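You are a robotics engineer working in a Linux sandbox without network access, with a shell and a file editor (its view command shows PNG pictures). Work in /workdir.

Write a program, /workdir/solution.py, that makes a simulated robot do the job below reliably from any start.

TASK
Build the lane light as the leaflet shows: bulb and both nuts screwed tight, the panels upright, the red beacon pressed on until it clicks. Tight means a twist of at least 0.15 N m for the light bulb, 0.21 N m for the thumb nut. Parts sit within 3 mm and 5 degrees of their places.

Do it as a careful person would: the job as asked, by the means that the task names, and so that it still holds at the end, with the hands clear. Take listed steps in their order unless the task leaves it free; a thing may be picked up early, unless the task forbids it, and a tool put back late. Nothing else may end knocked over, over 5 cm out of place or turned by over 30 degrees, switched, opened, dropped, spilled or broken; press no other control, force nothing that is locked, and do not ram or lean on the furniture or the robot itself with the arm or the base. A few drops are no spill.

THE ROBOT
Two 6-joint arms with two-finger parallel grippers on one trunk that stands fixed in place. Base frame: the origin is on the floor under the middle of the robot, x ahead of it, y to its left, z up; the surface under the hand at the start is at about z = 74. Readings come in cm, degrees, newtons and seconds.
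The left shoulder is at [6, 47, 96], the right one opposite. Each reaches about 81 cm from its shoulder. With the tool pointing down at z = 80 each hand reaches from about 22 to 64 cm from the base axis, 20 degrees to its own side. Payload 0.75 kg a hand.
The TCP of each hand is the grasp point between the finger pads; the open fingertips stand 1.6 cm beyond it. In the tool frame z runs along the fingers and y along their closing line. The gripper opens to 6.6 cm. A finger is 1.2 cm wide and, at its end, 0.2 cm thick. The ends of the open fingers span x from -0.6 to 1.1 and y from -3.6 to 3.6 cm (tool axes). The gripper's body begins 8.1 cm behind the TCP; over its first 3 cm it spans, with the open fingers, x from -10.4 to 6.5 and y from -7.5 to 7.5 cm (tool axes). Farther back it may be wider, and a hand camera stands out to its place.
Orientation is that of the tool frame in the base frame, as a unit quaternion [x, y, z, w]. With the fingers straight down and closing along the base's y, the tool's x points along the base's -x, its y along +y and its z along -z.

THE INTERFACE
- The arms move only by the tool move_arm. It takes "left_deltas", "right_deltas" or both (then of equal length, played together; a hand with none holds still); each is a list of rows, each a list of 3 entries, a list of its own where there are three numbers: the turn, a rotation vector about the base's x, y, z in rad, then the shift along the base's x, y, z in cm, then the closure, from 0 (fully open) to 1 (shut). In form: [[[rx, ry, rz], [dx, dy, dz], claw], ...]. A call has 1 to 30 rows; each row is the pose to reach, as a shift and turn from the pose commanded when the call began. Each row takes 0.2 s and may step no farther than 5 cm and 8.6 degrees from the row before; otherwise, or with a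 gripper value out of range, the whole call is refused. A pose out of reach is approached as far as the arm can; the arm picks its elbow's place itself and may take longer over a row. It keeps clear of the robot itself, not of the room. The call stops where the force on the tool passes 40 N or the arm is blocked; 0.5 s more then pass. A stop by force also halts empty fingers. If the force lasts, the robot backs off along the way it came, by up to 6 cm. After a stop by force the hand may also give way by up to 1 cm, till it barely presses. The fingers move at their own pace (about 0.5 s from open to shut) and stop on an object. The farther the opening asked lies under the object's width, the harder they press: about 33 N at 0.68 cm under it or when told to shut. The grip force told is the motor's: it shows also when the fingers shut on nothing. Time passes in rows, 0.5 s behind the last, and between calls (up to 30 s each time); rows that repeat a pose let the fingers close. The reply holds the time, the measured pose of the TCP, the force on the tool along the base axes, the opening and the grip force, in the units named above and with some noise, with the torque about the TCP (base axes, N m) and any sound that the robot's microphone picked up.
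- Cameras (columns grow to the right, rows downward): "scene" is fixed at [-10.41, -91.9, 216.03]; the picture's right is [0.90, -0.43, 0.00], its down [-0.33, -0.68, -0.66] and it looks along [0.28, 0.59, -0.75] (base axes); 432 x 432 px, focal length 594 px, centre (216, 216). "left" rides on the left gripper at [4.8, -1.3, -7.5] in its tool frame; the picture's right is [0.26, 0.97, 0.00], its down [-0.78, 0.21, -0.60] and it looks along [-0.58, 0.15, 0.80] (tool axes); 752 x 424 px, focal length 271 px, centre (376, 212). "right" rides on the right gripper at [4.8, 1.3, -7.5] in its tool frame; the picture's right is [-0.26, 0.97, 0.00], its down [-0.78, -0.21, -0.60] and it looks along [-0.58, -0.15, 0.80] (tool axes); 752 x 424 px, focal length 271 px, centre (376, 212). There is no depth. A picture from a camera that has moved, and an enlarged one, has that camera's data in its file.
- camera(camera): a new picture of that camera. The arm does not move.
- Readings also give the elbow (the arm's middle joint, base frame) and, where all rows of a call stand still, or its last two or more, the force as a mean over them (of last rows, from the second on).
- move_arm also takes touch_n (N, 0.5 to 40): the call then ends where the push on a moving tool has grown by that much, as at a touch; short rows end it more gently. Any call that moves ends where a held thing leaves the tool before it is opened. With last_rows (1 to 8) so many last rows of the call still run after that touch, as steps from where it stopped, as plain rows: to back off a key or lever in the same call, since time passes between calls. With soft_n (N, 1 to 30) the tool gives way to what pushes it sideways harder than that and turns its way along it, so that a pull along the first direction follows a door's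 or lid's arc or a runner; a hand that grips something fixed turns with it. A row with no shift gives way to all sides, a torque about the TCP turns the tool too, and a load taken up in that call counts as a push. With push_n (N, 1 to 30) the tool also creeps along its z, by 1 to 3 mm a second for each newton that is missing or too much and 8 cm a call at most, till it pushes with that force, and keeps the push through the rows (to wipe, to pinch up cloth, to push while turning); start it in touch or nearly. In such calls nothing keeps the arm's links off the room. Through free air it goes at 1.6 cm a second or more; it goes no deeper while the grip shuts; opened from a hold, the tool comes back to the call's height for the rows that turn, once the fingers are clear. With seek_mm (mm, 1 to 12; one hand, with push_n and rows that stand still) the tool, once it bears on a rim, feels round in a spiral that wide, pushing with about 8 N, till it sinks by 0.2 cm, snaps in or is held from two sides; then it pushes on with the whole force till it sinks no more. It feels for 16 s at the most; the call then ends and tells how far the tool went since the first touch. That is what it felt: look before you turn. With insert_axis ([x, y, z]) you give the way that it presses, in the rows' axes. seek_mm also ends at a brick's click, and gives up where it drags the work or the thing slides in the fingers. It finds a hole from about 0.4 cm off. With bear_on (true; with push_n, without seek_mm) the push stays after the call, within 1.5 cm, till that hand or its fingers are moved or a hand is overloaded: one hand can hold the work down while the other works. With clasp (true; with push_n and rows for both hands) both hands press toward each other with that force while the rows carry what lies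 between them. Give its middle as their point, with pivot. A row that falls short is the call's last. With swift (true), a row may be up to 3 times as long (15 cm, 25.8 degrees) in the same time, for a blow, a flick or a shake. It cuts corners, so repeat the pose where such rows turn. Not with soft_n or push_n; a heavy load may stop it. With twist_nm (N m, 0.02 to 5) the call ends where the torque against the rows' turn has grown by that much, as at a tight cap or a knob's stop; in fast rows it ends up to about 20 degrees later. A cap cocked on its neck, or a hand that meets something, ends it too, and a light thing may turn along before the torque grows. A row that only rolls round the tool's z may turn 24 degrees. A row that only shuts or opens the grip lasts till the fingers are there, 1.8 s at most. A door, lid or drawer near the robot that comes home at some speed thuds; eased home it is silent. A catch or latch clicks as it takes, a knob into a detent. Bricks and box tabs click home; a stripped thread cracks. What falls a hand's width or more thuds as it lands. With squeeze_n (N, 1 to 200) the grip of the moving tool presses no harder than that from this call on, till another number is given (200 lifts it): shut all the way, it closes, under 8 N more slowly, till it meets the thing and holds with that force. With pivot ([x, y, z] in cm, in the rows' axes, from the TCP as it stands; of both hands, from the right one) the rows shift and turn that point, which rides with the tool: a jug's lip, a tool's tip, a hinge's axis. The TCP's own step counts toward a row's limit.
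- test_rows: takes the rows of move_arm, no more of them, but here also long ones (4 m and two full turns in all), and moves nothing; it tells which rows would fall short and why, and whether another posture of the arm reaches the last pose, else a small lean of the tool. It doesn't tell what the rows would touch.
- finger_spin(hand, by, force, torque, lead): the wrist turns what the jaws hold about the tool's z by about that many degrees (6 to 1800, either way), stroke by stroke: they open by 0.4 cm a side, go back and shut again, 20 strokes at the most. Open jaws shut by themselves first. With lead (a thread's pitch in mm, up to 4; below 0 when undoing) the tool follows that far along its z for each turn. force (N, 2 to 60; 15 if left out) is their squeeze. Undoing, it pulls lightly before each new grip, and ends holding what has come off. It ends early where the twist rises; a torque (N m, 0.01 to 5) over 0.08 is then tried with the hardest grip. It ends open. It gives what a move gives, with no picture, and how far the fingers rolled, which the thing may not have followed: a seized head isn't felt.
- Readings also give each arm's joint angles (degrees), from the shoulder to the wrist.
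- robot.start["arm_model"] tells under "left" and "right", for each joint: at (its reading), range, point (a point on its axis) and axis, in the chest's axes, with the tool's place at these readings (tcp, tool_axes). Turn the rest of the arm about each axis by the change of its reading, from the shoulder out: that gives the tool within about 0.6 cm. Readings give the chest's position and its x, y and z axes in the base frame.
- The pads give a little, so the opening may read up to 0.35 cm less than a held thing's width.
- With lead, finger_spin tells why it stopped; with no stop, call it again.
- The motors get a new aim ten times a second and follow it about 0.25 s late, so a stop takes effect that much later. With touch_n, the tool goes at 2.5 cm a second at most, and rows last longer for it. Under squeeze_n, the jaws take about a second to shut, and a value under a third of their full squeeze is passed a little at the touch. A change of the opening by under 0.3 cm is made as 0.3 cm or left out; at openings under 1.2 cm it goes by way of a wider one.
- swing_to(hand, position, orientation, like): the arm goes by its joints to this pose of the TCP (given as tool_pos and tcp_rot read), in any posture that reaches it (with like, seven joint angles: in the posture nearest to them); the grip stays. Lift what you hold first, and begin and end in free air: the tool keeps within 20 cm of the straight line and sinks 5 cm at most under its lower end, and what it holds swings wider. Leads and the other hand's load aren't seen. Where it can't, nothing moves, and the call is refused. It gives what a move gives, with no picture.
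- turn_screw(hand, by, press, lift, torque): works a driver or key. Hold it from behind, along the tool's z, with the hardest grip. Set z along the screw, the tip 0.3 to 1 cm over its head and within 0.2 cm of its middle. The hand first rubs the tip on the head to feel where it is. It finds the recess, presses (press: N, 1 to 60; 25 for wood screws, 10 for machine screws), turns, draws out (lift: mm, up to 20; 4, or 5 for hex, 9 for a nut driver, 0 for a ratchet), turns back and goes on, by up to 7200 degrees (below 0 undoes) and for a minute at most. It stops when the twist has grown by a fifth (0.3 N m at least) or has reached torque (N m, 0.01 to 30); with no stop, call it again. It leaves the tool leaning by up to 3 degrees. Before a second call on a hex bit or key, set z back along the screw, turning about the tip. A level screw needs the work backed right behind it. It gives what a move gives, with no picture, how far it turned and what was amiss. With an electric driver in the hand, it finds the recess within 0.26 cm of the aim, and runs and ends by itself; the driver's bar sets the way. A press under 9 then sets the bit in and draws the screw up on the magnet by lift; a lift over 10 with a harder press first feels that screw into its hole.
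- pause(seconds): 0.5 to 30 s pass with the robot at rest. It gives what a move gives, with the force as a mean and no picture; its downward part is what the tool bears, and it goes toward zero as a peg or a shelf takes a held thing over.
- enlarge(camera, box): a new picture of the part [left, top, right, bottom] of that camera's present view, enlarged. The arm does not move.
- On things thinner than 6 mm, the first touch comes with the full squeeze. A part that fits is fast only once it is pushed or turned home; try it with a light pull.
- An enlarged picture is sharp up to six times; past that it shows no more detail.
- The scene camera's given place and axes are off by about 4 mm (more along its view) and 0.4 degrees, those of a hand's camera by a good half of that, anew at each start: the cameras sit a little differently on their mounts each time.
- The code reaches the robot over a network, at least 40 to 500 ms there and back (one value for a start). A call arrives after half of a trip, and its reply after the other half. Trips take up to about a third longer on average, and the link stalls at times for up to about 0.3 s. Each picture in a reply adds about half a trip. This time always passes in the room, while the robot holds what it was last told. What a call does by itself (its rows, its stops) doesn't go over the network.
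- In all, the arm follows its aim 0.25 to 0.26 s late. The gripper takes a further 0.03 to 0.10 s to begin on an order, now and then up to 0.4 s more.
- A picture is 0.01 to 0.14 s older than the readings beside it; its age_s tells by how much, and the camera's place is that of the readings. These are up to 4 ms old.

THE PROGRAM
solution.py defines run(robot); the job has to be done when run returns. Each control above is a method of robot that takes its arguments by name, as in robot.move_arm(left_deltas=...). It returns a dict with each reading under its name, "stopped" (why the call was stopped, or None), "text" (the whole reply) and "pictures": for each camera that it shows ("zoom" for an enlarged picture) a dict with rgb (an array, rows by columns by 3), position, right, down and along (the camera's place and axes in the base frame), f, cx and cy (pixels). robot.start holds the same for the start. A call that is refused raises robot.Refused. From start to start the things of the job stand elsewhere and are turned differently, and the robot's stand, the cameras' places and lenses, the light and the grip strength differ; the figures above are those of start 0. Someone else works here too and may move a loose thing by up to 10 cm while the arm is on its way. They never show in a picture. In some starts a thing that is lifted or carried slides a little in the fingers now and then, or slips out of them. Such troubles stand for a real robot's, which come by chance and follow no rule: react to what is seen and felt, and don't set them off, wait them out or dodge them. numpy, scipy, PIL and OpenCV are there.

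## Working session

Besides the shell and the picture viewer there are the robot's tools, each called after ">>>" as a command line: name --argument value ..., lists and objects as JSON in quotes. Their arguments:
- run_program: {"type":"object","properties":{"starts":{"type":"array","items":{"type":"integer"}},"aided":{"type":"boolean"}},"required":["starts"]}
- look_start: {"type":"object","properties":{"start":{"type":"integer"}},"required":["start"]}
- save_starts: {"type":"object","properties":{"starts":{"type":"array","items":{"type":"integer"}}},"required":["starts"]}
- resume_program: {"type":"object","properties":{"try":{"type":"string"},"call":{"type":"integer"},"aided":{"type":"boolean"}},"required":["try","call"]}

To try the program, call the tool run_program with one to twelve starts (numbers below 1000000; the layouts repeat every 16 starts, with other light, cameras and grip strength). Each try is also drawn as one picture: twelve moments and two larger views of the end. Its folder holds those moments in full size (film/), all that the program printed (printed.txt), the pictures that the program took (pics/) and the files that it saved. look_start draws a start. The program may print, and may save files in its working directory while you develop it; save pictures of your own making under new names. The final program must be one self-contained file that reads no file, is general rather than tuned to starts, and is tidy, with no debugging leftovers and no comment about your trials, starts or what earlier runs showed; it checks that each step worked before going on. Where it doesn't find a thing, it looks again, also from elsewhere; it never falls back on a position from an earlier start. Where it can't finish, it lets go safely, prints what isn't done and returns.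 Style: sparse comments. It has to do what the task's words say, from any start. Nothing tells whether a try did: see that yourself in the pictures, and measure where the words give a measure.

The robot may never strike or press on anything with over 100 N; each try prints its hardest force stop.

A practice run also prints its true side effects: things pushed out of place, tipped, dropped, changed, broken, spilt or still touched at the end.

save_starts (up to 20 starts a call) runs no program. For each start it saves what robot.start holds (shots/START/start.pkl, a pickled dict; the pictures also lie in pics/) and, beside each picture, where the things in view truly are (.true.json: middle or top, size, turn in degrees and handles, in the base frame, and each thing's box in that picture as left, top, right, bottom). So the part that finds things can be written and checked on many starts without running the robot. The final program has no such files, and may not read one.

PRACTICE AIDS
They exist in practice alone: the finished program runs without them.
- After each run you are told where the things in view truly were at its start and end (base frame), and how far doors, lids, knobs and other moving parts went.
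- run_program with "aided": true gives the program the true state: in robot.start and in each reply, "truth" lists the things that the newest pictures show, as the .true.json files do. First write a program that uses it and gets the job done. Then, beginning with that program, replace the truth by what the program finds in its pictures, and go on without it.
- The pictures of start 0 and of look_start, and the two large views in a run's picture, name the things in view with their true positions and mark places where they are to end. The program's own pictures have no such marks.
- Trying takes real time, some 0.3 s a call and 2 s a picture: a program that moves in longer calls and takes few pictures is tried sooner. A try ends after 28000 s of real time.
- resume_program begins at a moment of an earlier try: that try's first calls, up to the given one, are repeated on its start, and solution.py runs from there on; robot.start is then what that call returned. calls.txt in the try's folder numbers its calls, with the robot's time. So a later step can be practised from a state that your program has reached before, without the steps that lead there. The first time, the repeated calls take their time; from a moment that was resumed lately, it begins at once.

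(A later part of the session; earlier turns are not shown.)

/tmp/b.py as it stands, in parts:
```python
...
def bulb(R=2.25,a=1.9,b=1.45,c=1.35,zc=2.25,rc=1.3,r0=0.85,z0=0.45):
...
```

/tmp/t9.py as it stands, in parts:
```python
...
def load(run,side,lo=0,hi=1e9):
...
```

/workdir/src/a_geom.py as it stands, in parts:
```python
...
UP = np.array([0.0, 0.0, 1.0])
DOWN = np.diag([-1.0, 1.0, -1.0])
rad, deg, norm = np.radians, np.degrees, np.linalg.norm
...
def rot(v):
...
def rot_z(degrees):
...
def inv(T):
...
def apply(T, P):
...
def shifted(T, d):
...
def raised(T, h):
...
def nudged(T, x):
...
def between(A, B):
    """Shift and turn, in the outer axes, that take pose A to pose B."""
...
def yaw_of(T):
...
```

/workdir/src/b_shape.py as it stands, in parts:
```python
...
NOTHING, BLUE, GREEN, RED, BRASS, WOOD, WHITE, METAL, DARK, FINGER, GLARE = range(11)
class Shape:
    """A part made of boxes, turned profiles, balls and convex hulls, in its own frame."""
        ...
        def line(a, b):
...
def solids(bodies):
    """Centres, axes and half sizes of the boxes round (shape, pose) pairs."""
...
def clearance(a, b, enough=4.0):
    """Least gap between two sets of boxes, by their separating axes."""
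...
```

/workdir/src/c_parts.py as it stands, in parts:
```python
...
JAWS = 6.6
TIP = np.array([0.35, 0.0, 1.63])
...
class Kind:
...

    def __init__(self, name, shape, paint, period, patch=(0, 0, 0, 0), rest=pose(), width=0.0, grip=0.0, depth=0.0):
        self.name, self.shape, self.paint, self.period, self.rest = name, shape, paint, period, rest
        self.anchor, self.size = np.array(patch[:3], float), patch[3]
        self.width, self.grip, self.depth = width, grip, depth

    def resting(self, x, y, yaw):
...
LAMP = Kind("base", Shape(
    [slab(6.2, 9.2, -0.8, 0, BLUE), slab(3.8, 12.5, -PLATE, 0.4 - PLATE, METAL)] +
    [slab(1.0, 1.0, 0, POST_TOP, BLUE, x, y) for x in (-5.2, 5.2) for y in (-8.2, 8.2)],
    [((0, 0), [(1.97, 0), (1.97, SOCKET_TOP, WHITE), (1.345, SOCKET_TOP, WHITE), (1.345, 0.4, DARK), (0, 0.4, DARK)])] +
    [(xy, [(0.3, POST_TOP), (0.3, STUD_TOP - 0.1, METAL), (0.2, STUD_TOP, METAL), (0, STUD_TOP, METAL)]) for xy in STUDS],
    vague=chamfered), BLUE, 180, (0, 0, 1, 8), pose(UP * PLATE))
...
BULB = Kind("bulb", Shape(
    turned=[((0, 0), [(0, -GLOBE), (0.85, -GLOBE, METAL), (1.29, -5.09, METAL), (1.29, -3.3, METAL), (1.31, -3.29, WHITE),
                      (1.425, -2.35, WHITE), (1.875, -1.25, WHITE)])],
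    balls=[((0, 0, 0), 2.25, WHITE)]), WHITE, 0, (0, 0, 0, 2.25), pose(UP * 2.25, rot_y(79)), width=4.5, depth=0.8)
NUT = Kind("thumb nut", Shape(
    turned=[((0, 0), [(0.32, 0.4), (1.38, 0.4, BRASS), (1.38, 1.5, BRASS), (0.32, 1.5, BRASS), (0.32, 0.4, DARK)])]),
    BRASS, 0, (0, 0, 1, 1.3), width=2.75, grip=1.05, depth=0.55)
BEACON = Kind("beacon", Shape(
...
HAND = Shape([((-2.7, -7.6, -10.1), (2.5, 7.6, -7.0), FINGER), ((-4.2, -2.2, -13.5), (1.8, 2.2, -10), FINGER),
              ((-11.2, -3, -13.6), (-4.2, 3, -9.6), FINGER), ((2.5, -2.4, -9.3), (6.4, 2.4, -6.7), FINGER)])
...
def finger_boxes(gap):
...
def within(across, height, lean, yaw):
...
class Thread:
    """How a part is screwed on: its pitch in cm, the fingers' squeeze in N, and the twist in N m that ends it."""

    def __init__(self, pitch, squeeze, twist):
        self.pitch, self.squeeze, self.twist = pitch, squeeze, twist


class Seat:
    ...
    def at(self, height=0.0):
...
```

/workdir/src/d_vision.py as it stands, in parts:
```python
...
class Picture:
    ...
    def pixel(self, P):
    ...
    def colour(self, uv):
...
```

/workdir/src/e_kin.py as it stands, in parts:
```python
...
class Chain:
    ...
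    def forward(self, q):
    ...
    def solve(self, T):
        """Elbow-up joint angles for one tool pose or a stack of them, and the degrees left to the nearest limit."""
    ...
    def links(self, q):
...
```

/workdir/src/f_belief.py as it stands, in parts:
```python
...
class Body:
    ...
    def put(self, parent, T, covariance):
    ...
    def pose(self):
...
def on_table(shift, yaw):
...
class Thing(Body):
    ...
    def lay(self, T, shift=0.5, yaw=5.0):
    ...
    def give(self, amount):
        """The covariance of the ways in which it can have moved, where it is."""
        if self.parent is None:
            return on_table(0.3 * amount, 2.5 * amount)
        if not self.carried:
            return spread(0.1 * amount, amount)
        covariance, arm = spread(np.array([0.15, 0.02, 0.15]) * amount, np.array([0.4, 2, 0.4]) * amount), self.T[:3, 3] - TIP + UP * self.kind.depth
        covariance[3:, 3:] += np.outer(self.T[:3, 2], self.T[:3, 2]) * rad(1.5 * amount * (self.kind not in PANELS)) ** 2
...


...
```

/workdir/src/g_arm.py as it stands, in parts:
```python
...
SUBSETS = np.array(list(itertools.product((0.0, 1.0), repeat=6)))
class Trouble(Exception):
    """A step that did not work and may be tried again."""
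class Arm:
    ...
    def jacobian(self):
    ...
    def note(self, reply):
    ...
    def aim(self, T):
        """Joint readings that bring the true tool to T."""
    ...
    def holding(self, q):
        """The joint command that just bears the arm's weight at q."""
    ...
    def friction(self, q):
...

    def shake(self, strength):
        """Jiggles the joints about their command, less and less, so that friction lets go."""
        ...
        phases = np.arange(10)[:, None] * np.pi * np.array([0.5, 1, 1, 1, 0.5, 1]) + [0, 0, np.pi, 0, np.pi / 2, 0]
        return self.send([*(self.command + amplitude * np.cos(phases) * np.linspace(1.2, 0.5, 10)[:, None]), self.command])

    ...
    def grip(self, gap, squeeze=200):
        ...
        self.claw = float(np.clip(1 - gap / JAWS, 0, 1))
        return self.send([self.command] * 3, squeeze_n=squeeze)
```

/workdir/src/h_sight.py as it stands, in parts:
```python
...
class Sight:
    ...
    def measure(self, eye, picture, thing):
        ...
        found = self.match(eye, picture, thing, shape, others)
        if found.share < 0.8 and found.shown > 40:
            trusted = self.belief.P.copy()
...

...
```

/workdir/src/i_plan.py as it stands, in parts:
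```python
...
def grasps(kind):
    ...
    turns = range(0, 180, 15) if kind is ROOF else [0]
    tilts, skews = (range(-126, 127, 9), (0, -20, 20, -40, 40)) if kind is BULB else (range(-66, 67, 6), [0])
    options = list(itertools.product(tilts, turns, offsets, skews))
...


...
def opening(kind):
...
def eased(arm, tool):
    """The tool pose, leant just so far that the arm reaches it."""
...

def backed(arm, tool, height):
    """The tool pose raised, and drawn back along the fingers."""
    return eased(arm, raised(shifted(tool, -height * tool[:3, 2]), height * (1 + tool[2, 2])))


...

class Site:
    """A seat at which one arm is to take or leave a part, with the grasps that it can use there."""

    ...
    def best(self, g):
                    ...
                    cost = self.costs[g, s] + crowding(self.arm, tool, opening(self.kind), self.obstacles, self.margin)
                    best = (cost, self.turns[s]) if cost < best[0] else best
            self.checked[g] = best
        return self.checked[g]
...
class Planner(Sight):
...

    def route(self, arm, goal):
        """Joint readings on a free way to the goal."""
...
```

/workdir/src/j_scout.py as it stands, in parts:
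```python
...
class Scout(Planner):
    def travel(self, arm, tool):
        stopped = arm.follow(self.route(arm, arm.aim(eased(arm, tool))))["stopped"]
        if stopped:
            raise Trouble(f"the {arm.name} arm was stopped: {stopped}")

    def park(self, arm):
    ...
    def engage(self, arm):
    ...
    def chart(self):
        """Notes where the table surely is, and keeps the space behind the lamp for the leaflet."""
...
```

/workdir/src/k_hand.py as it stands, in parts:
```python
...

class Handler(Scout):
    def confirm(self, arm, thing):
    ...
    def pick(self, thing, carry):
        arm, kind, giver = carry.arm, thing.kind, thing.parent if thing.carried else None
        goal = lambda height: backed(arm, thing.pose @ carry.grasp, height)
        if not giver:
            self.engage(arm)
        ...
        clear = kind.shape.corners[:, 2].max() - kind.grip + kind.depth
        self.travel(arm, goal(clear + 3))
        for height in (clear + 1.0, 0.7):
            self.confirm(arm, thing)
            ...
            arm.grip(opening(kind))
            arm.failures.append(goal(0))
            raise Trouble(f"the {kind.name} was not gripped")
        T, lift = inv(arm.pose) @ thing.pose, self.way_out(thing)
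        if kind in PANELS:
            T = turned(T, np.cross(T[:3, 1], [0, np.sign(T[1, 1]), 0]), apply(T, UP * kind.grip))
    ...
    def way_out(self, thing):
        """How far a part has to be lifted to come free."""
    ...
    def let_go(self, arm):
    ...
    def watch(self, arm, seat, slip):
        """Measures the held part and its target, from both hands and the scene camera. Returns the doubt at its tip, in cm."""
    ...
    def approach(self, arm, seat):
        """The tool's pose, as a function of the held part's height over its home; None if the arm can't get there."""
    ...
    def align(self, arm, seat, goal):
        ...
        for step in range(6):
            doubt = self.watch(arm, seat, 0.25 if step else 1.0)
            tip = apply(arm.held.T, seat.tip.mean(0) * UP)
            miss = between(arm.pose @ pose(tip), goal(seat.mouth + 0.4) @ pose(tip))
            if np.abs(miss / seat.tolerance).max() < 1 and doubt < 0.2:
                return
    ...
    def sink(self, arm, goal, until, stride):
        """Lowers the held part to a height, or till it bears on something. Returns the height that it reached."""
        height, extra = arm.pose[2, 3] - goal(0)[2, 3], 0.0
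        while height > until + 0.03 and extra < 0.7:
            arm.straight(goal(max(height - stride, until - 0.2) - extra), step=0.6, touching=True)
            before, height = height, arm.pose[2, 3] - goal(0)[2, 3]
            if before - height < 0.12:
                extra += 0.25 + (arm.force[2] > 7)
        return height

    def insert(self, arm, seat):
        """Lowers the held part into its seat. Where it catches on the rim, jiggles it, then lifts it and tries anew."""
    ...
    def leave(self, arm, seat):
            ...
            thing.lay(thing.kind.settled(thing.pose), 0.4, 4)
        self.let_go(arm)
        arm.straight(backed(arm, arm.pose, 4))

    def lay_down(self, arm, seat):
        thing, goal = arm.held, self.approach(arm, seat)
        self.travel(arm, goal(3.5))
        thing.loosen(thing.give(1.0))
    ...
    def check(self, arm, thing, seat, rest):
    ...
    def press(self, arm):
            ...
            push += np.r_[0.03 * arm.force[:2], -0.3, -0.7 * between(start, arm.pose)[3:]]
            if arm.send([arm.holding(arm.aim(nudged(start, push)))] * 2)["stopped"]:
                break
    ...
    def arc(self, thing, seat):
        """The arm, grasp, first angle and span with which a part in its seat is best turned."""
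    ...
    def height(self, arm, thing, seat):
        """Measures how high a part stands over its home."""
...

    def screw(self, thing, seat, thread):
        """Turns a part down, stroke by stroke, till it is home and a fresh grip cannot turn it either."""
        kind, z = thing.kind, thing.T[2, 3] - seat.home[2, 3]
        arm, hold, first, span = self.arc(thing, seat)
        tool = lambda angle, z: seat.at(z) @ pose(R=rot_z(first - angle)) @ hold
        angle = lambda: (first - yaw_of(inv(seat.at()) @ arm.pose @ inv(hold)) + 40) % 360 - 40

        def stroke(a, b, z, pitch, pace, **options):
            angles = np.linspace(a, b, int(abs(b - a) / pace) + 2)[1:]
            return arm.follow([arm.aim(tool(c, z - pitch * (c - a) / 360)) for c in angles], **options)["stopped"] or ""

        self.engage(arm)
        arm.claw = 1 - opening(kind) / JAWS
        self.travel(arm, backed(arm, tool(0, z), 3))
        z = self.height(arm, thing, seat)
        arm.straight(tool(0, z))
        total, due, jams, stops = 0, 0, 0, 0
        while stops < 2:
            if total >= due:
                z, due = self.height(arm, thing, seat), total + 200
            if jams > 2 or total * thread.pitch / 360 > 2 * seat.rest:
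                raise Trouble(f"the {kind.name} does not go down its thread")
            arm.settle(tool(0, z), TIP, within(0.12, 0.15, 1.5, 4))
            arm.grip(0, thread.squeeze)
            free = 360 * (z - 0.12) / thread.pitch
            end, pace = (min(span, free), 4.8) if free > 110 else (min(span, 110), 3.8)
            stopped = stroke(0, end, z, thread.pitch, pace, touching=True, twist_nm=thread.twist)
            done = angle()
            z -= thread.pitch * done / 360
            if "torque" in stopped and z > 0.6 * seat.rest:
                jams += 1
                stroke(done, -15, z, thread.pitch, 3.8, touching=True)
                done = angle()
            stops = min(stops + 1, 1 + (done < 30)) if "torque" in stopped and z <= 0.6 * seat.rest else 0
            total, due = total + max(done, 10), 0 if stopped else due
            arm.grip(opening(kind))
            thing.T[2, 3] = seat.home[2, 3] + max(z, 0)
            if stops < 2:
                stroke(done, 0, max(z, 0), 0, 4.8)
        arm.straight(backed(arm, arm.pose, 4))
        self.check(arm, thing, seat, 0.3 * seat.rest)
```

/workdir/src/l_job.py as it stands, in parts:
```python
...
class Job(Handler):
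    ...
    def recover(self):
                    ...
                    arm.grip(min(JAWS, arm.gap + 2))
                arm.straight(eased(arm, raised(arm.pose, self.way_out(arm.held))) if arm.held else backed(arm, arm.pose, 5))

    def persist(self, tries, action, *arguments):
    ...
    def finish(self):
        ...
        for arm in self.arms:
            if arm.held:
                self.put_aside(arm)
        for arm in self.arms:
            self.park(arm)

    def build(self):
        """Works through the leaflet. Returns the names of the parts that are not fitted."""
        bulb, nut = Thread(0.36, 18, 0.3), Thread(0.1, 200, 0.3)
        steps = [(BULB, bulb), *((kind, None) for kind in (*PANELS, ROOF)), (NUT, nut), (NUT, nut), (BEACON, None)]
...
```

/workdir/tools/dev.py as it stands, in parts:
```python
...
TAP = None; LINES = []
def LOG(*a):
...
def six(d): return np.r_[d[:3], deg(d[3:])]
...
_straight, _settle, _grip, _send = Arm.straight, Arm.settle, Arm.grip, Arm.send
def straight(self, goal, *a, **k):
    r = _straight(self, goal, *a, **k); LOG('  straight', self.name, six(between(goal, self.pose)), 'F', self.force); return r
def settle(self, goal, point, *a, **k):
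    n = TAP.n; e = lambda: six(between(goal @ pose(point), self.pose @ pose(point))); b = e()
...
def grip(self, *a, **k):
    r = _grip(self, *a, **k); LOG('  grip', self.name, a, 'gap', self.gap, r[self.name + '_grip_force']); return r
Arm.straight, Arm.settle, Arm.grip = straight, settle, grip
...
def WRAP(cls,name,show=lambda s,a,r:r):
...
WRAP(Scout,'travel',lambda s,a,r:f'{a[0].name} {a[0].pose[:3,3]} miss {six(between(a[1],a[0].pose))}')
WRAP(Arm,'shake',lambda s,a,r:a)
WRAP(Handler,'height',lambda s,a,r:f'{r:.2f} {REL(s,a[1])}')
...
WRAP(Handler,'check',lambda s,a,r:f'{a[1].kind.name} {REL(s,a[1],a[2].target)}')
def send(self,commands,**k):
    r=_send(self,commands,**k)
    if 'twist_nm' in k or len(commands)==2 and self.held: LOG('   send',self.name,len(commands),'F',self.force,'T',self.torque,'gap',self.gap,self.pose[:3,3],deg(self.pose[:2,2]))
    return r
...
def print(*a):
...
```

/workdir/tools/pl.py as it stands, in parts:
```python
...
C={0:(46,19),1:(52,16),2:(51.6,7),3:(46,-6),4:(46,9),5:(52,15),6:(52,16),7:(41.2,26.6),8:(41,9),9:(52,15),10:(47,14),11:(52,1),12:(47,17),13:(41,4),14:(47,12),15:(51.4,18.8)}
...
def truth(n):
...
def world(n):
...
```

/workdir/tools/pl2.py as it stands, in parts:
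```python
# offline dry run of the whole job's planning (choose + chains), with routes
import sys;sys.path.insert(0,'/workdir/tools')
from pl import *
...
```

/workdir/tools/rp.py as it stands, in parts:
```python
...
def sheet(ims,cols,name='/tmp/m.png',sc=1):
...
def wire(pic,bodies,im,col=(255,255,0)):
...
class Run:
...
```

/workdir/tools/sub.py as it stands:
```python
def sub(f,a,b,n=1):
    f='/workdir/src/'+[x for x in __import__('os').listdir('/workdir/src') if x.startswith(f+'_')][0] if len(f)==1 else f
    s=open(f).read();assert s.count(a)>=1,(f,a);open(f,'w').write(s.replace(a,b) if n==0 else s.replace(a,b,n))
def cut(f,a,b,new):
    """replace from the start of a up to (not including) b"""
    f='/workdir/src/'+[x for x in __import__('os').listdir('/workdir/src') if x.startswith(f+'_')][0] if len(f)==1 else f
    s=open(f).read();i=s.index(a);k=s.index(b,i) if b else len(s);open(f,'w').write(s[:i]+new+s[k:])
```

```bash
cd /workdir; cat > /tmp/e.py <<'E'
import sys;sys.path.insert(0,'/workdir/tools')
from sub import *
cut('g','    def send(self','    def straight(','''    def paced(self, commands):
        """The joint commands, with more of them put in where a row would step too far."""
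        rows = [self.command]
        for command in commands:
            move = between(self.chain.forward(rows[-1]), self.chain.forward(command))
            n = int(max(norm(move[:3]) / 4.6, deg(norm(move[3:])) / 8))
            rows += list(np.linspace(rows[-1], command, 2 + n + (n > 0))[1:])
        return rows[1:]

    def send(self, commands, **options):
        """Goes through these joint commands. Returns why it was stopped, if it was."""
        commands = self.paced(commands)
        for i in range(0, len(commands), 30):
            rows = [between(self.chain.forward(self.command), self.chain.forward(c)) for c in commands[i:i + 30]]
            rows = [[d[3:].tolist(), d[:3].tolist(), float(self.claw)] for d in rows]
            reply = self.robot.move_arm(**{self.name + "_deltas": rows}, **options)
            self.note(reply)
            self.heard += "".join(line for line in reply["text"].splitlines() if line.startswith("heard"))
            self.command = self.q if reply["stopped"] else commands[i:i + 30][-1]
            if self.held and self.gap < 0.4 * self.held.kind.width:
                thing, self.held = self.held, None
                thing.put(None, thing.pose, on_table(3, 30))
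                thing.known = False
                raise Trouble(f"the {thing.kind.name} slipped out of the fingers")
            if reply["stopped"]:
                return reply["stopped"]
        return ""

    def follow(self, path, step=3.0, touching=False, ease=1.0, **options):
        """Goes through joint readings, leading each joint by its friction."""
        rows, q, slack = [], self.q, self.slack
        for goal in path:
            band = self.friction(goal)
            lead = np.where(np.abs(goal - q) > 0.02, np.sign(goal - q) * band, np.clip(slack, -band, band))
            lead = np.where(lead * slack < 0, slack + ease * (lead - slack), lead)
            move = between(self.chain.forward(q), self.chain.forward(goal))
            n = int(max(norm(move[:3]) / step, deg(norm(move[3:])) / 5.5, np.abs(goal - q).max() / 5)) + 1
            rows += [(q + (goal - q) * k / n, slack + (lead - slack) * min(1, k / 2 + (n < 2))) for k in range(1, n + 1)]
            q, slack = goal, lead
        before = self.q if len(rows) <= 30 else rows[-30][0]
        stopped = self.send([self.holding(q) + lead for q, lead in rows], **options)
        if not touching:
            if stopped:
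                raise Trouble(f"the {self.name} hand met something")
            sliding = (np.sign(lead) * (self.q - before) > 0.15) & (np.abs(lead) >= band)
            self.command = self.command + np.where(sliding, 0.4 * (lead - self.slack), 0)
            self.command = self.holding(self.q) + np.clip(self.slack, -1.1 * band, 1.1 * band)
        return stopped

''')
cut('g','    def settle(','    def shake(','''    def edge(self, goal, point, tolerance, **options):
        """One small move of a point of the tool toward its goal, which reverses as few joints as it can."""
        now = self.pose @ pose(point)
        error = between(now, goal @ pose(point)) / tolerance
        J = self.chain.jacobian(self.q, now[:3, 3]) / tolerance[:, None]
        Js = J * SUBSETS[:, None]
        moves = np.linalg.solve(Js.transpose(0, 2, 1) @ Js + 0.02 * np.eye(6), (error @ Js)[..., None])[..., 0]
        scatter = SUBSETS * (0.02 + 0.2 * np.abs(np.sign(moves) * self.friction(self.q) - self.slack))
        cost = ((moves @ J.T - error) ** 2).sum(1) + ((scatter * norm(J, axis=0)) ** 2).sum(1)
        cost[0] = np.inf
        self.follow([self.q + moves[cost.argmin()]], **options)

    def settle(self, goal, point, tolerance, tries=10):
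        """Brings a point of the tool, and the tool's turn, within tolerance."""
        for _ in range(tries):
            if np.abs(between(self.pose @ pose(point), goal @ pose(point)) / tolerance).max() < 1:
                return
            self.edge(goal, point, tolerance, ease=0.85)

''')
sub('g','        return self.send([*(self.command','        self.send([*(self.command')
sub('g','        return self.send([self.command] * 3','        self.send([self.command] * 3')
sub('j','''        stopped = arm.follow(self.route(arm, arm.aim(eased(arm, tool))))["stopped"]
        if stopped:
            raise Trouble(f"the {arm.name} arm was stopped: {stopped}")
''','''        arm.follow(self.route(arm, arm.aim(eased(arm, tool))))
''')
sub('k','''(nudged(start, push)))] * 2)["stopped"]:''','''(nudged(start, push)))] * 2):''')
sub('i','''def backed(arm, tool, height):
    """The tool pose raised, and drawn back along the fingers."""
    return eased(arm, raised(shifted(tool, -height * tool[:3, 2]), height * (1 + tool[2, 2])))
''','''def backed(arm, tool, height, drawn=1.0):
    """The tool pose raised, and drawn back along the fingers."""
    return eased(arm, shifted(tool, height * (UP - drawn * (tool[:3, 2] - tool[2, 2] * UP))))
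''')
sub('i','''                    best = (cost, self.turns[s]) if cost < best[0] else best
''','''                    if cost < best[0] and headroom(self.arm, tool, self.obstacles, 0) > self.margin:
                        best = cost, self.turns[s]
''')
sub('i','''class Site:''','''def headroom(arm, tool, obstacles, drawn):
    """The arm's least gap to things on its way up from a tool pose."""
    return min(clearance(solids(arm.chain.links(arm.chain.solve(backed(arm, tool, h, drawn))[0])[:2]), obstacles, 1.5) for h in (2.5, 5.5))


class Site:''')
sub('i','''    def route(self''','''    def lane(self, arm, tool, thing):
        """How far the hand draws back along its fingers, on the freest way to and from a thing."""
        obstacles = self.obstacles(arm, [thing], False)
        return max((1.0, 0.5, 0.0), key=lambda drawn: headroom(arm, tool, obstacles, drawn))

    def route(self''')
sub('i','''(range(-66, 67, 6), [0])''','''(range(-kind.steepest, kind.steepest + 1, 6), [0])''')
sub('c','''width=0.0, grip=0.0, depth=0.0):
''','''width=0.0, grip=0.0, depth=0.0, steepest=66):
''')
sub('c','self.width, self.grip, self.depth = width, grip, depth','self.width, self.grip, self.depth, self.steepest = width, grip, depth, steepest')
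sub('c','grip=1.05, depth=0.55)','grip=1.05, depth=0.55, steepest=42)')
sub('c','and the twist in N m that ends it','and the twist in N m at which it is tight')
sub('l','Thread(0.36, 18, 0.3), Thread(0.1, 200, 0.3)','Thread(0.36, 18, 0.15), Thread(0.1, 200, 0.21)')
sub('k','''        goal = lambda height: backed(arm, thing.pose @ carry.grasp, height)
''','''        drawn = self.lane(arm, thing.pose @ carry.grasp, thing)
        goal = lambda height: backed(arm, thing.pose @ carry.grasp, height, drawn)
''')
sub('k','''        self.travel(arm, goal(clear + 3))
''','''        arm.failures.append(goal(0))
        self.travel(arm, goal(clear + 3))
''')
sub('k','''            arm.failures.append(goal(0))
            raise Trouble(f"the {kind.name} was not gripped")
''','''            raise Trouble(f"the {kind.name} was not gripped")
        arm.failures.pop()
''')
sub('k','''        self.let_go(arm)
        arm.straight(backed(arm, arm.pose, 4))
''','''        self.let_go(arm)
        self.withdraw(arm, thing)

    def withdraw(self, arm, thing=None):
        arm.straight(backed(arm, arm.pose, 4.5, self.lane(arm, arm.pose, thing)))
''')
sub('l','''                arm.straight(eased(arm, raised(arm.pose, self.way_out(arm.held))) if arm.held else backed(arm, arm.pose, 5))
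''','''                if arm.held:
                    arm.straight(eased(arm, raised(arm.pose, self.way_out(arm.held))))
                else:
                    self.withdraw(arm)
''')
sub('k','''            doubt = self.watch(arm, seat, 0.25 if step else 1.0)
''','''            doubt = self.watch(arm, seat, 0.25 if step else 1.0)
            if not self.approach(arm, seat):
                raise Trouble(f"the {arm.held.kind.name} has turned in the fingers")
''')
sub('k','''        height, extra = arm.pose[2, 3] - goal(0)[2, 3], 0.0
        while height > until + 0.03 and extra < 0.7:
            arm.straight(goal(max(height - stride, until - 0.2) - extra), step=0.6, touching=True)
''','''        height, extra = arm.pose[2, 3] - goal(0)[2, 3], 0.0
        while height > until + 0.03 and extra < 0.7:
            target = goal(max(height - stride, until - 0.2) - extra)
            if arm.held.kind is NUT:
                arm.edge(target, arm.held.T[:3, 3], within(0.06, 0.15, 1.5, 9), touching=True)
            else:
                arm.straight(target, step=0.6, touching=True)
''')
sub('h','if found.share < 0.8 and found.shown > 40:','if found.share < 0.8 and found.shown > (25 if thing.carried else 40):')
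sub('f','np.array([0.4, 2, 0.4]) * amount)','np.array([0.4, 2.5, 0.4]) * amount)')
cut('k','    def screw(self',None,'''    def screw(self, thing, seat, thread):
        """Turns a part down, stroke by stroke, till it is home and stands the twist that is asked."""
        kind, z = thing.kind, thing.T[2, 3] - seat.home[2, 3]
        arm, hold, first, span = self.arc(thing, seat)
        tool = lambda angle, z: seat.at(z) @ pose(R=rot_z(first - angle)) @ hold
        angle = lambda: (first - yaw_of(inv(seat.at()) @ arm.pose @ inv(hold)) + 40) % 360 - 40
        twist = lambda: (arm.torque + np.cross((arm.pose - seat.at())[:3, 3], arm.force) / 100)[2]

        def stroke(a, b, z, pitch, pace, **options):
            angles = np.linspace(a, b, int(abs(b - a) / pace) + 2)[1:]
            return arm.follow([arm.aim(tool(c, z - pitch * (c - a) / 360)) for c in angles], **options)

        def prove(z):
            """The greatest twist, read at rest between small steps."""
            most = 0.0
            for a in range(0, min(span, 24), 4):
                if stroke(a, a + 4, z, 0, 1.5, touching=True):
                    break
                most = max(most, twist())
                if most > thread.twist + TWIST_DOUBT:
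                    break
            return most

        self.engage(arm)
        arm.claw = 1 - opening(kind) / JAWS
        self.travel(arm, backed(arm, tool(0, z), 3, 0))
        z = self.height(arm, thing, seat)
        arm.straight(tool(0, z))
        total, due, jams, proofs, firm = 0, 0, 0, 0, False
        while proofs < 3:
            if total >= due:
                z, due = self.height(arm, thing, seat), total + 200
            if jams > 2 or total * thread.pitch / 360 > 2 * seat.rest:
                raise Trouble(f"the {kind.name} does not go down its thread")
            arm.settle(tool(0, z), TIP, within(0.12, 0.15, 1.5, 4))
            arm.grip(0, thread.squeeze)
            if firm and z < 0.6 * seat.rest:
                most = prove(z)
                firm = most > 0.7 * thread.twist
                proofs += 3 if most > thread.twist + TWIST_DOUBT else most > thread.twist + TWIST_DOUBT / 3
                jams += firm and not proofs
            else:
                free = 360 * (z - 0.12) / thread.pitch
                end, pace = (min(span, free), 4.8) if free > 110 else (min(span, 110), 3.8)
                stopped = stroke(0, end, z, thread.pitch, pace, touching=True, twist_nm=0.2 if z < 0.6 * seat.rest else 0.3)
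                firm = bool(stopped) or twist() > 0.17
                z -= thread.pitch * angle() / 360
                if stopped and z > 0.6 * seat.rest:
                    jams += 1
                    stroke(angle(), -15, z, thread.pitch, 3.8, touching=True)
            total, due = total + max(angle(), 10), 0 if firm else due
            arm.grip(opening(kind))
            thing.T[2, 3] = seat.home[2, 3] + max(z, 0)
            if proofs < 3:
                stroke(angle(), 0, max(z, 0), 0, 4.8)
        arm.straight(backed(arm, arm.pose, 4, 0))
        self.check(arm, thing, seat, 0.3 * seat.rest)
''')
sub('k','''class Handler(Scout):''','''TWIST_DOUBT = 0.12  # N m, the joints' friction in a reading


class Handler(Scout):''')
f='/workdir/tools/dev.py'
sub(f,'''r = _grip(self, *a, **k); LOG('  grip', self.name, a, 'gap', self.gap, r[self.name + '_grip_force']); return r''','''_grip(self, *a, **k); LOG('  grip', self.name, a, 'gap', self.gap, TAP.log[-1][3][self.name + '_grip_force'])''')
sub(f,"if 'twist_nm' in k or len(commands)==2 and self.held:","if 'twist_nm' in k or self.claw==1 and not self.held and len(commands)<5 or len(commands)==2 and self.held:")
sub(f,"WRAP(Arm,'shake'","WRAP(Arm,'edge',lambda s,a,r:six(between(a[0]@pose(a[1]),s.pose@pose(a[1]))))\nWRAP(Arm,'shake'")
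E
python3 /tmp/e.py; time python3 tools/pl2.py 0 2 3 4 5 6 7 8 9 10 11 12 13 14 2>&1 | cut -c1-330
```

```text
0 bulb l90(11.5) 10s | side l6(2.2) | side l0(1.8) | numb l6(2.1) | numb l0(1.9) | roof [thum r0(2.3)>[34. -7.] + l12(2.8)] r24(3.3)>[46. -5.] + l24(3.5) | thum l12(3.0) | thum l18(2.8) | beac r0(1.8)>[34. -9.] + l18(2.7)
2 bulb l72(7.2) | roof r42(5.2) | thum r36(4.8) | thum l6(3.2) | beac r42(5.2)
3 bulb r36(7.3) | side l36(10.3) + r24(0.0) | side l24(4.1) | numb l18(8.4) | numb* l48(6.8) | roof r18(2.6) | thum r18(4.3) | thum r6(2.1) | beac r6(2.6)
4 bulb l45(7.3) | side l30(4.4) | side l0(2.0) | numb l18(3.4) | numb l0(2.0) | roof r36(5.0) | thum r30(4.1) | thum l0(2.2) | beac r36(4.8)
5 bulb l54(8.0) | side l24(4.0) | side l0(2.0) | numb l30(4.4) | numb l0(2.1) | roof [thum l0(2.2)>[34. 24.] + l0(2.0)] r42(5.7)>[36. 10.] + l6(2.1) | thum r0(2.2)>[ 34. -12.] + l30(4.0) | thum l0(2.1) | beac r24(3.1)>[34.  6.] + l6(2.0)
6 bulb r99(3.1)>[37.  7.] + l36(5.8) 10s | side l24(3.6) | side l0(2.0) | numb l30(4.8) | numb l0(2.2) | roof [thum l6(4.5)>[46. 39.] + l0(1.9)] r42(6.6)>[38. 13.] + l12(2.8) 19s | thum r0(2.1)>[ 36. -13.] + l30(4.3) 10s | thum l0(1.9) | beac r6(2.5)>[36.  3.] + l6(2.0)
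7 bulb l54(8.6) 12s | side l0(2.0) | side l6(1.8) | numb l0(2.0) | numb l6(1.9) | roof l30(3.7) | thum r0(2.3)>[31. -0.] + l0(2.1) 13s | thum l30(5.7) | beac r6(2.2)>[31.  2.] + l0(1.8)
8 bulb r36(5.9) | side l18(3.4) | side l0(2.1) | numb l12(2.6) | numb l0(2.0) | roof r30(3.6) | thum l36(5.9) | thum r24(3.5) | beac r30(4.0)
9 bulb r36(6.2)>[38. -5.] + l18(2.6) | side l24(4.0) | side l0(2.0) | numb l30(4.5) | numb l0(2.1) | roof [thum l0(2.2)>[32. 24.] + l0(2.0)] r24(3.4)>[34. 10.] + l6(1.9) 9s | thum r0(2.2)>[ 32. -14.] + l30(4.2) 10s | thum l0(2.0) | beac r6(2.3)>[32.  4.] + l6(2.0)
10 bulb r45(4.4)>[33. -5.] + l9(2.2) | roof r48(6.9) | thum l30(4.1) | thum l24(4.1) | beac r12(2.3)>[30.  4.] + l6(1.9)
11 bulb l72(8.4) | side l12(10.8) + r42(0.0) | side l18(3.3) | numb* l54(7.9) | numb l18(3.8) | roof r30(3.9) | thum r42(5.6) | thum r30(3.8) | beac r30(4.0)
12 bulb l27(8.0) | side l12(2.5) | side l0(1.9) | numb l12(2.6) | numb l0(2.2) | roof l36(5.0) | thum l42(6.3) | thum l24(3.8) | beac r12(2.7)>[33.  4.] + l0(2.1)
13 bulb l45(7.9) | side l36(5.5) | side l0(1.8) | numb l18(3.2) | numb l6(1.9) | roof r18(2.6) | thum r30(4.8) | thum r18(3.4) | beac r18(3.2)
14 bulb l27(6.7) | side l24(3.7) | side l0(1.9) | numb l18(3.2) | numb l0(2.0) | roof r48(6.2) | thum r6(3.3)>[32.  2.] + l6(2.4) 14s | thum r36(4.9) | beac r48(6.1)
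real	1m36.329s
user	3m0.887s
sys	0m0.236s
```

```bash
cd /workdir; cat tools/pl.py | cut -c1-220; ls shots; python3 - <<'E'
import json,glob
for n in (1,15):
    f=sorted(glob.glob(f'/workdir/shots/{n}/pics/*scene*.true.json'))
    d=json.load(open(f[0]));print(n,[(t.get('name'),t.get('middle') or t.get('top'),t.get('turn')) for t in (d if isinstance(d,list) else d['things'])])
E
```

```text
import sys;sys.path.insert(0,'/workdir/tools')
from rp import *
C={0:(46,19),1:(52,16),2:(51.6,7),3:(46,-6),4:(46,9),5:(52,15),6:(52,16),7:(41.2,26.6),8:(41,9),9:(52,15),10:(47,14),11:(52,1),12:(47,17),13:(41,4),14:(47,12),15:(51.4,18.8)}
class Fake:
    def __init__(s,n): s.start=pickle.load(open(f'/workdir/shots/{n}/start.pkl','rb'))
def truth(n):
    out={}
    for f in glob.glob(f'/workdir/shots/{n}/pics/*.true.json'):
        for t in json.load(open(f))['things']: out[(t['name'],tuple(t['centre']))]=t
    return list(out.values())
def world(n):
    j=Job(Fake(n));j.lamp.lay(LAMP.resting(*C[n],0));nuts=list(j.nuts)
    for t in truth(n):
        x,y,_=t['centre'];nm=t['name']
        if nm=='lamp roof': j.roof.lay(ROOF.resting(x,y,t['yaw']-90))
        if nm=='light bulb': j.bulb.lay(BULB.resting(x,y,(n*67)%360))
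        if nm=='thumb nut': nuts.pop().lay(NUT.resting(x,y,0))
        if nm=='red beacon': j.beacon.lay(BEACON.resting(x,y,0))
        if nm=='bulb holder': j.holder.lay(HOLDER.resting(x,y,t['yaw']))
        if nm=='panel rack':
            j.rack.lay(RACK.resting(x,y,t['yaw']))
            for part,yy in zip(j.panels,SLOTS): part.put(j.rack,yy,np.zeros((6,6)));part.known=True
    j.chart()
    return j
def show(c):
    return ' + '.join('NONE' if k.arm is None else f"{k.arm.name[0]}{deg(np.arccos(-k.grasp[2,2])):.0f}({k.cost:.1f})"+(f">{k.seat.at()[:2,3].round()}" if k is not c[-1] and k.seat else '') for k in c)
if __name__=='__main__':
  for n in map(int,sys.argv[1:]):
    j=world(n);L=j.lamp;out=[]
    jobs=[(j.bulb,Seat(L,pose(UP*5.95),2.05,.9)),
      (j.panels[0],Seat(L,pose((0,-8.33,0)),11)),(j.panels[1],Seat(L,pose((0,8.33,0)),11)),
      (j.panels[2],Seat(L,flat(5.33,0,90,0),11)),(j.panels[3],Seat(L,flat(-5.33,0,90,0),11)),
      (j.roof,Seat(L,pose((0,0,POST_TOP)),1.65)),*[(k,Seat(L,pose((*xy,ROOF_TOP)),1.05,.6)) for k,xy in zip(j.nuts,STUDS)],(j.beacon,Seat(L,pose((0,0,ROOF_TOP)),1.8))]
    for t,seat in jobs:
        if not t.known: continue
        t0=time.time();c,b=j.plan(t,seat);dt=time.time()-t0;out.append(f"{t.kind.name[:4]} {show(c)}"+(f" BLOCK{len(b)}" if b else '')+(f' {dt:.0f}s' if dt>3 else ''))
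        t.put(L,seat.home,np.zeros((6,6)))
    print(n,' | '.join(out),flush=True)
0
1
10
11
12
13
14
15
2
3
4
5
6
7
8
9
1 [('side panel', None, None), ('number panel', None, None), ('side panel', None, None), ('number panel', None, None), ('lamp roof', None, None), ('light bulb', None, None), ('thumb nut', None, None), ('thumb nut', None, None), ('red beacon', None, None), ('bulb holder', None, None)]
15 [('side panel', None, None), ('number panel', None, None), ('side panel', None, None), ('number panel', None, None), ('lamp roof', None, None), ('light bulb', None, None), ('thumb nut', None, None), ('thumb nut', None, None), ('red beacon', None, None), ('bulb holder', None, None)]
```

>>> look_start --start 15

```text
time: 0.0
left_tool_pos: [30.34, 18.15, 112.26]
left_tcp_rot: [0.002, 1.0, 0.005, -0.005]
left_ft_force: [0.3, -0.6, -0.5]
left_wrist_torque: [0.0, 0.01, -0.05]
left_finger_gap: 6.6
left_grip_force: 0.0
left_joint angles: [49.8, 5.6, 0.0, 71.0, 0.1, 104.2, 49.6]
left_elbow: [11.7, 40.18, 125.31]
right_tool_pos: [27.69, -7.93, 105.11]
right_tcp_rot: [-0.003, 1.0, -0.008, -0.004]
right_ft_force: [-0.7, 0.5, -0.3]
right_wrist_torque: [0.0, -0.02, 0.01]
right_finger_gap: 6.6
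right_grip_force: 0.0
right_joint angles: [60.9, 18.5, 0.0, 66.7, 0.0, 95.9, 60.6]
right_elbow: [13.4, -33.69, 122.59]
chest position: [-0.0, 0.0, 95.99]
chest axes: [[1.0, 0.0, 0.0], [0.0, 1.0, 0.0], [0.0, 0.0, 1.0]]
pictures: runs/027_start15/pics/000_scene.png, runs/027_start15/pics/000_right.png, runs/027_start15/pics/000_left.png
```

View /workdir/runs/027_start15/pics/000_scene.png

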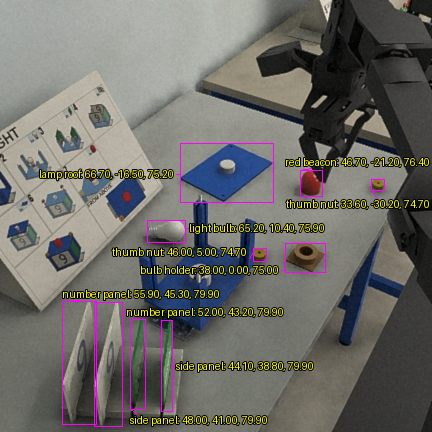

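```bash
cd /workdir; python3 - <<'E'
import sys;sys.path.insert(0,'/workdir/tools')
from pl import *
for n in (1,15):
    print(n,[(t['name'],t['centre'],t.get('yaw')) for t in truth(n)])
E
```

```text
1 [('side panel', [51.3, 37.1, 79.9], -75.0), ('number panel', [60.0, 39.5, 79.9], -75.0), ('side panel', [55.6, 38.3, 79.9], -75.0), ('number panel', [64.3, 40.7, 79.9], -75.0), ('lamp roof', [65.1, -14.9, 75.2], -35.0), ('light bulb', [61.9, 20.7, 75.9], -65.0), ('thumb nut', [34.3, 12.4, 74.7], 171.0), ('thumb nut', [41.1, 3.8, 74.7], -94.0), ('red beacon', [46.7, -16.5, 76.4], -39.0), ('bulb holder', [38.0, -5.0, 75.0], -90.0)]
15 [('side panel', [44.1, 38.8, 79.9], -61.0), ('number panel', [52.0, 43.2, 79.9], -61.0), ('side panel', [48.0, 41.0, 79.9], -61.0), ('number panel', [55.9, 45.3, 79.9], -61.0), ('lamp roof', [66.7, -16.5, 75.2], 83.0), ('light bulb', [65.2, 10.4, 75.9], 26.0), ('thumb nut', [46.0, 5.0, 74.7], -148.0), ('thumb nut', [33.6, -30.2, 74.7], -79.0), ('red beacon', [46.7, -21.2, 76.4], -143.0), ('bulb holder', [38.0, 0.0, 75.0], -90.0)]
```

```bash
cd /workdir; sed -i 's/^C={.*/C={0:(46,19),1:(51,14),2:(51,9),3:(46,-6),4:(46,9),5:(51,14),6:(51,14),7:(41,24),8:(41,9),9:(51,14),10:(46,14),11:(51,-1),12:(46,14),13:(41,4),14:(46,14),15:(51,19)}/' tools/pl.py; python3 - <<'E'
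import sys;sys.path.insert(0,'/workdir/tools')
from pl import *
print([ (t['centre']) for t in truth(14) if t['name']=='bulb holder'])
R=Run('026/13');best=[]
for n in R.files:
    c=R.calls[n]
    if c[2]['camera']=='right' and n<200 and n in R.states:
        j,eye,pic=R.at(n);a=j.arms[0];P=apply(inv(eye.pose)@a.pose,HAND.corners[:1]*0+[0,0,-9]);uv=pic.pixel(P)
        if pic.within(uv,90).all() and P[0,2]>3: best.append((n,round(pic.f/P[0,2],1),round(a.gap,1),((inv(a.pose)@eye.pose)[:3,3]).round()))
print(best[:30])
E
```

```text
[[33.0, -5.0, 75.0]]
[(27, np.float64(3.2), 6.6, array([-58.,  -8.,  60.]))]
```

```bash
cd /workdir; cat > /tmp/a.py <<'E'
import sys;sys.path.insert(0,'/workdir/tools')
from pl import *
import e_kin
from multiprocessing import Pool
def go(n):
    j=world(n);j.bulb.lay(BULB.resting(*{1:(63.4,21.2),15:(63.7,9.7)}[n],{1:18,15:206}[n]));j.chart()
    a=j.arms[0];obs=j.obstacles(a,[j.bulb],False);c=j.bulb.pose[:3,3];ax=j.bulb.pose[:3,2];res=[]
    print(n,j.furniture[0][0].corners[[0,-1]],j.furniture[0][1][:3,3])
    H=Shape([((-2.7,-7.55,-10.1),(2.5,7.55,-7.7),FINGER)]+[(l,h,FINGER) for l,h in zip(HAND.lo[1:],HAND.hi[1:])])
    for az,tilt,roll,depth in itertools.product(range(0,360,15),range(6,70,6),range(0,360,15),(0.8,0.2)):
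        Rm=rot(rad(tilt)*np.array([-np.sin(rad(az)),np.cos(rad(az)),0]))@rot_z(roll)@DOWN
        if abs(Rm[:,1]@ax)>0.66: continue
        T=pose(c,Rm)@inv(pose((.35,0,1.63-depth)));q,room=a.chain.solve(T)
        if room<0: continue
        tips=apply(T,[(x,y,1.63) for x in(-.13,.87) for y in(-3.0,3.0)])[:,2].min()-74
        if tips<0.25: continue
        L=a.chain.links(q);g=clearance(solids([(H,T)]+L[1:]),obs);f=clearance(solids([(finger_boxes(5.7),T)]),tuple(x[1:] for x in obs))
        if min(g,f)>0.2: res.append((min(g,f),az,tilt,roll,depth,room,tips,deg(np.arcsin(Rm[2,1])),deg(np.arcsin(Rm[:,1]@ax))))
    res.sort(reverse=True);return np.array(res)
for r in Pool(2).map(go,(1,15)): print(len(r));print(r[:9]);print(r[r[:,4]>.5][:5])
E
time python3 /tmp/a.py
```

```text
15 [[  0.   -25.69   0.  ]
 [ 15.    31.    29.  ]] [68. 19. 74.]
0
[]Traceback (most recent call last):
  File "/tmp/a.py", line 20, in <module>
    for r in Pool(2).map(go,(1,15)): print(len(r));print(r[:9]);print(r[r[:,4]>.5][:5])
                                                                        ~^^^^^
IndexError: too many indices for array: array is 1-dimensional, but 2 were indexed

real	0m1.543s
user	0m2.507s
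sys	0m0.060s
```

```bash
cd /workdir; cat > /tmp/b.py <<'E'
import sys;sys.path.insert(0,'/workdir/tools')
from pl import *
ims=[]
for n in (1,15):
    j=world(n);j.bulb.lay(BULB.resting(*{1:(63.4,21.2),15:(63.7,9.7)}[n],{1:18,15:206}[n]));j.chart()
    for eye in (j.scene,j.arms[0].eye):
        p=eye.plain;im=np.clip(p.rgb*1.2,0,255).astype(np.uint8).copy()
        wire(p,[(s,inv(eye.pose)@T) for s,T in j.furniture+[(LAMP.shape,j.lamp.pose)]],im);ims.append(cv2.resize(im,None,fx=1.3,fy=1.3))
M=np.vstack([np.hstack([ims[i][:550],ims[i+1][:550]]) for i in (0,2)]);cv2.imwrite('/tmp/m.png',M[...,::-1])
E
python3 /tmp/b.py
```

```text
(no output)
```

View /tmp/m.png

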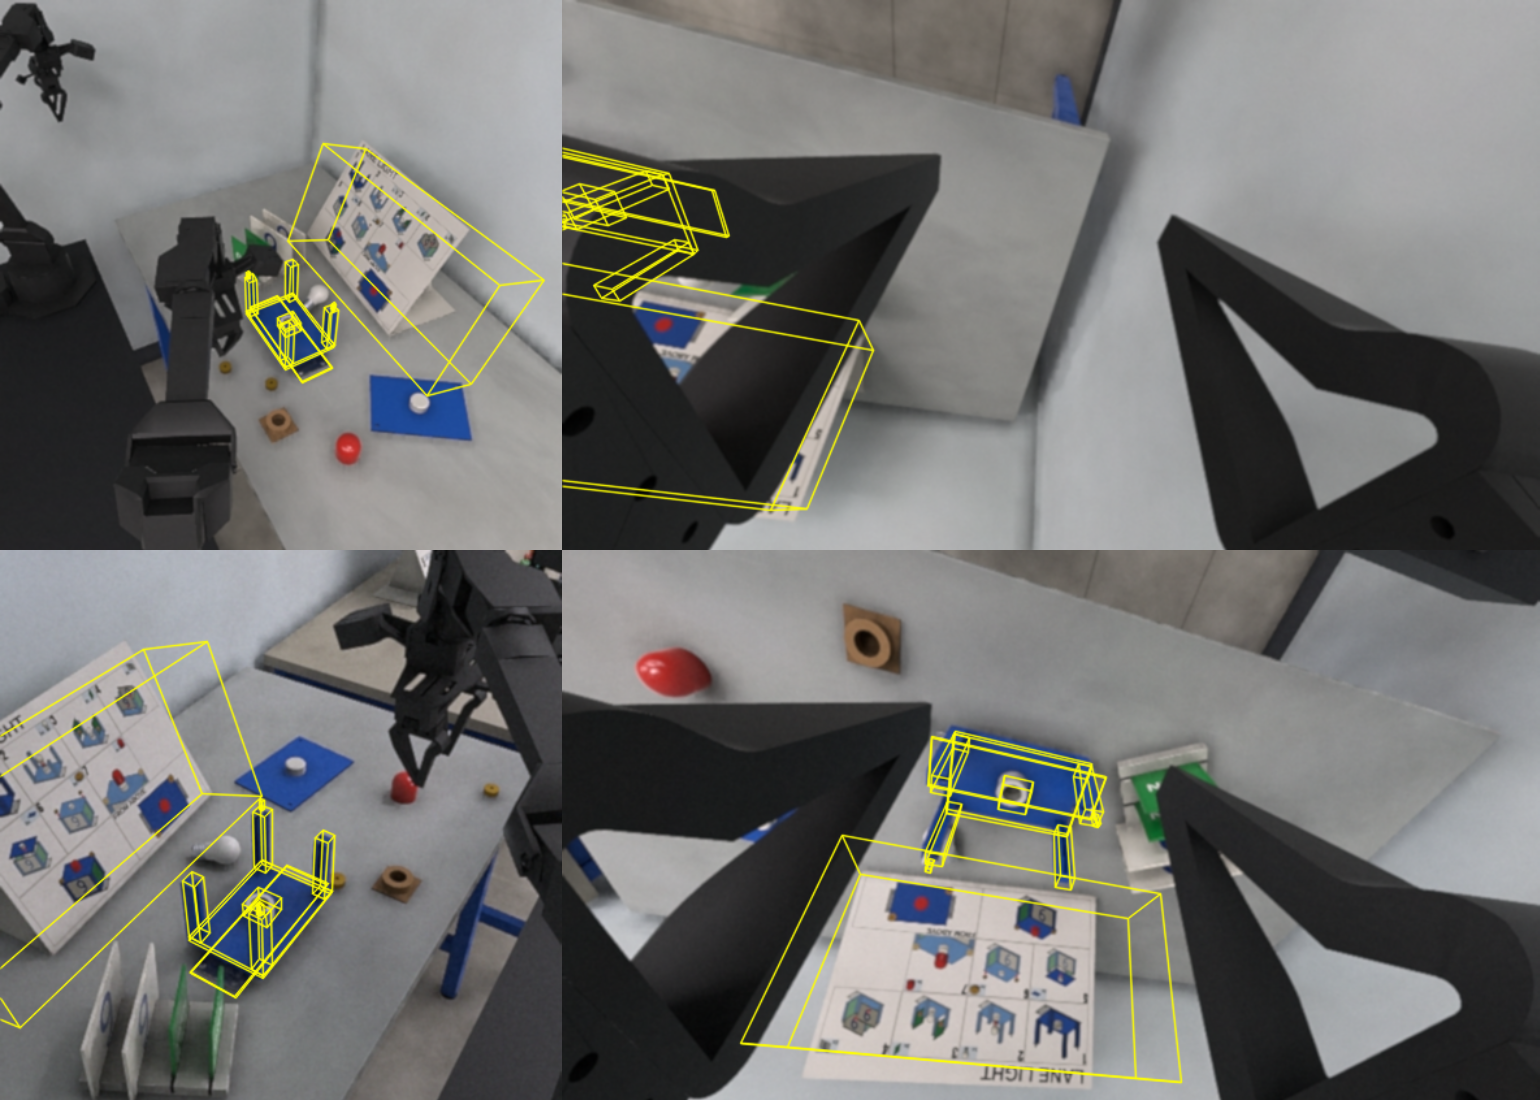

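```bash
cd /workdir; cat > /tmp/b.py <<'E'
import sys;sys.path.insert(0,'/workdir/tools')
from pl import *
ims=[]
for n in range(16):
    j=world(n);eye=j.scene;p=eye.plain;L=np.array(C[n])
    # rectified view of the table plane behind the lamp
    xs,ys=np.meshgrid(np.arange(34,8,-.125),np.arange(32,-32,-.125),indexing='ij')
    P=np.stack([xs+L[0],ys+L[1],0*xs+74],-1);uv=p.pixel(apply(inv(eye.pose),P))
    im=np.clip(p.colour(uv)*1.3,0,255).astype(np.uint8).copy()
    for x in (17,20,23,26): cv2.line(im,(0,int((34-x)*8)),(512,int((34-x)*8)),(255,0,0) if x!=20 else (0,255,0),1)
    cv2.putText(im,str(n),(4,18),0,.7,(255,0,255),2);ims.append(im)
sheet(ims,4,sc=.9)
E
python3 /tmp/b.py
```

```text
(no output)
```

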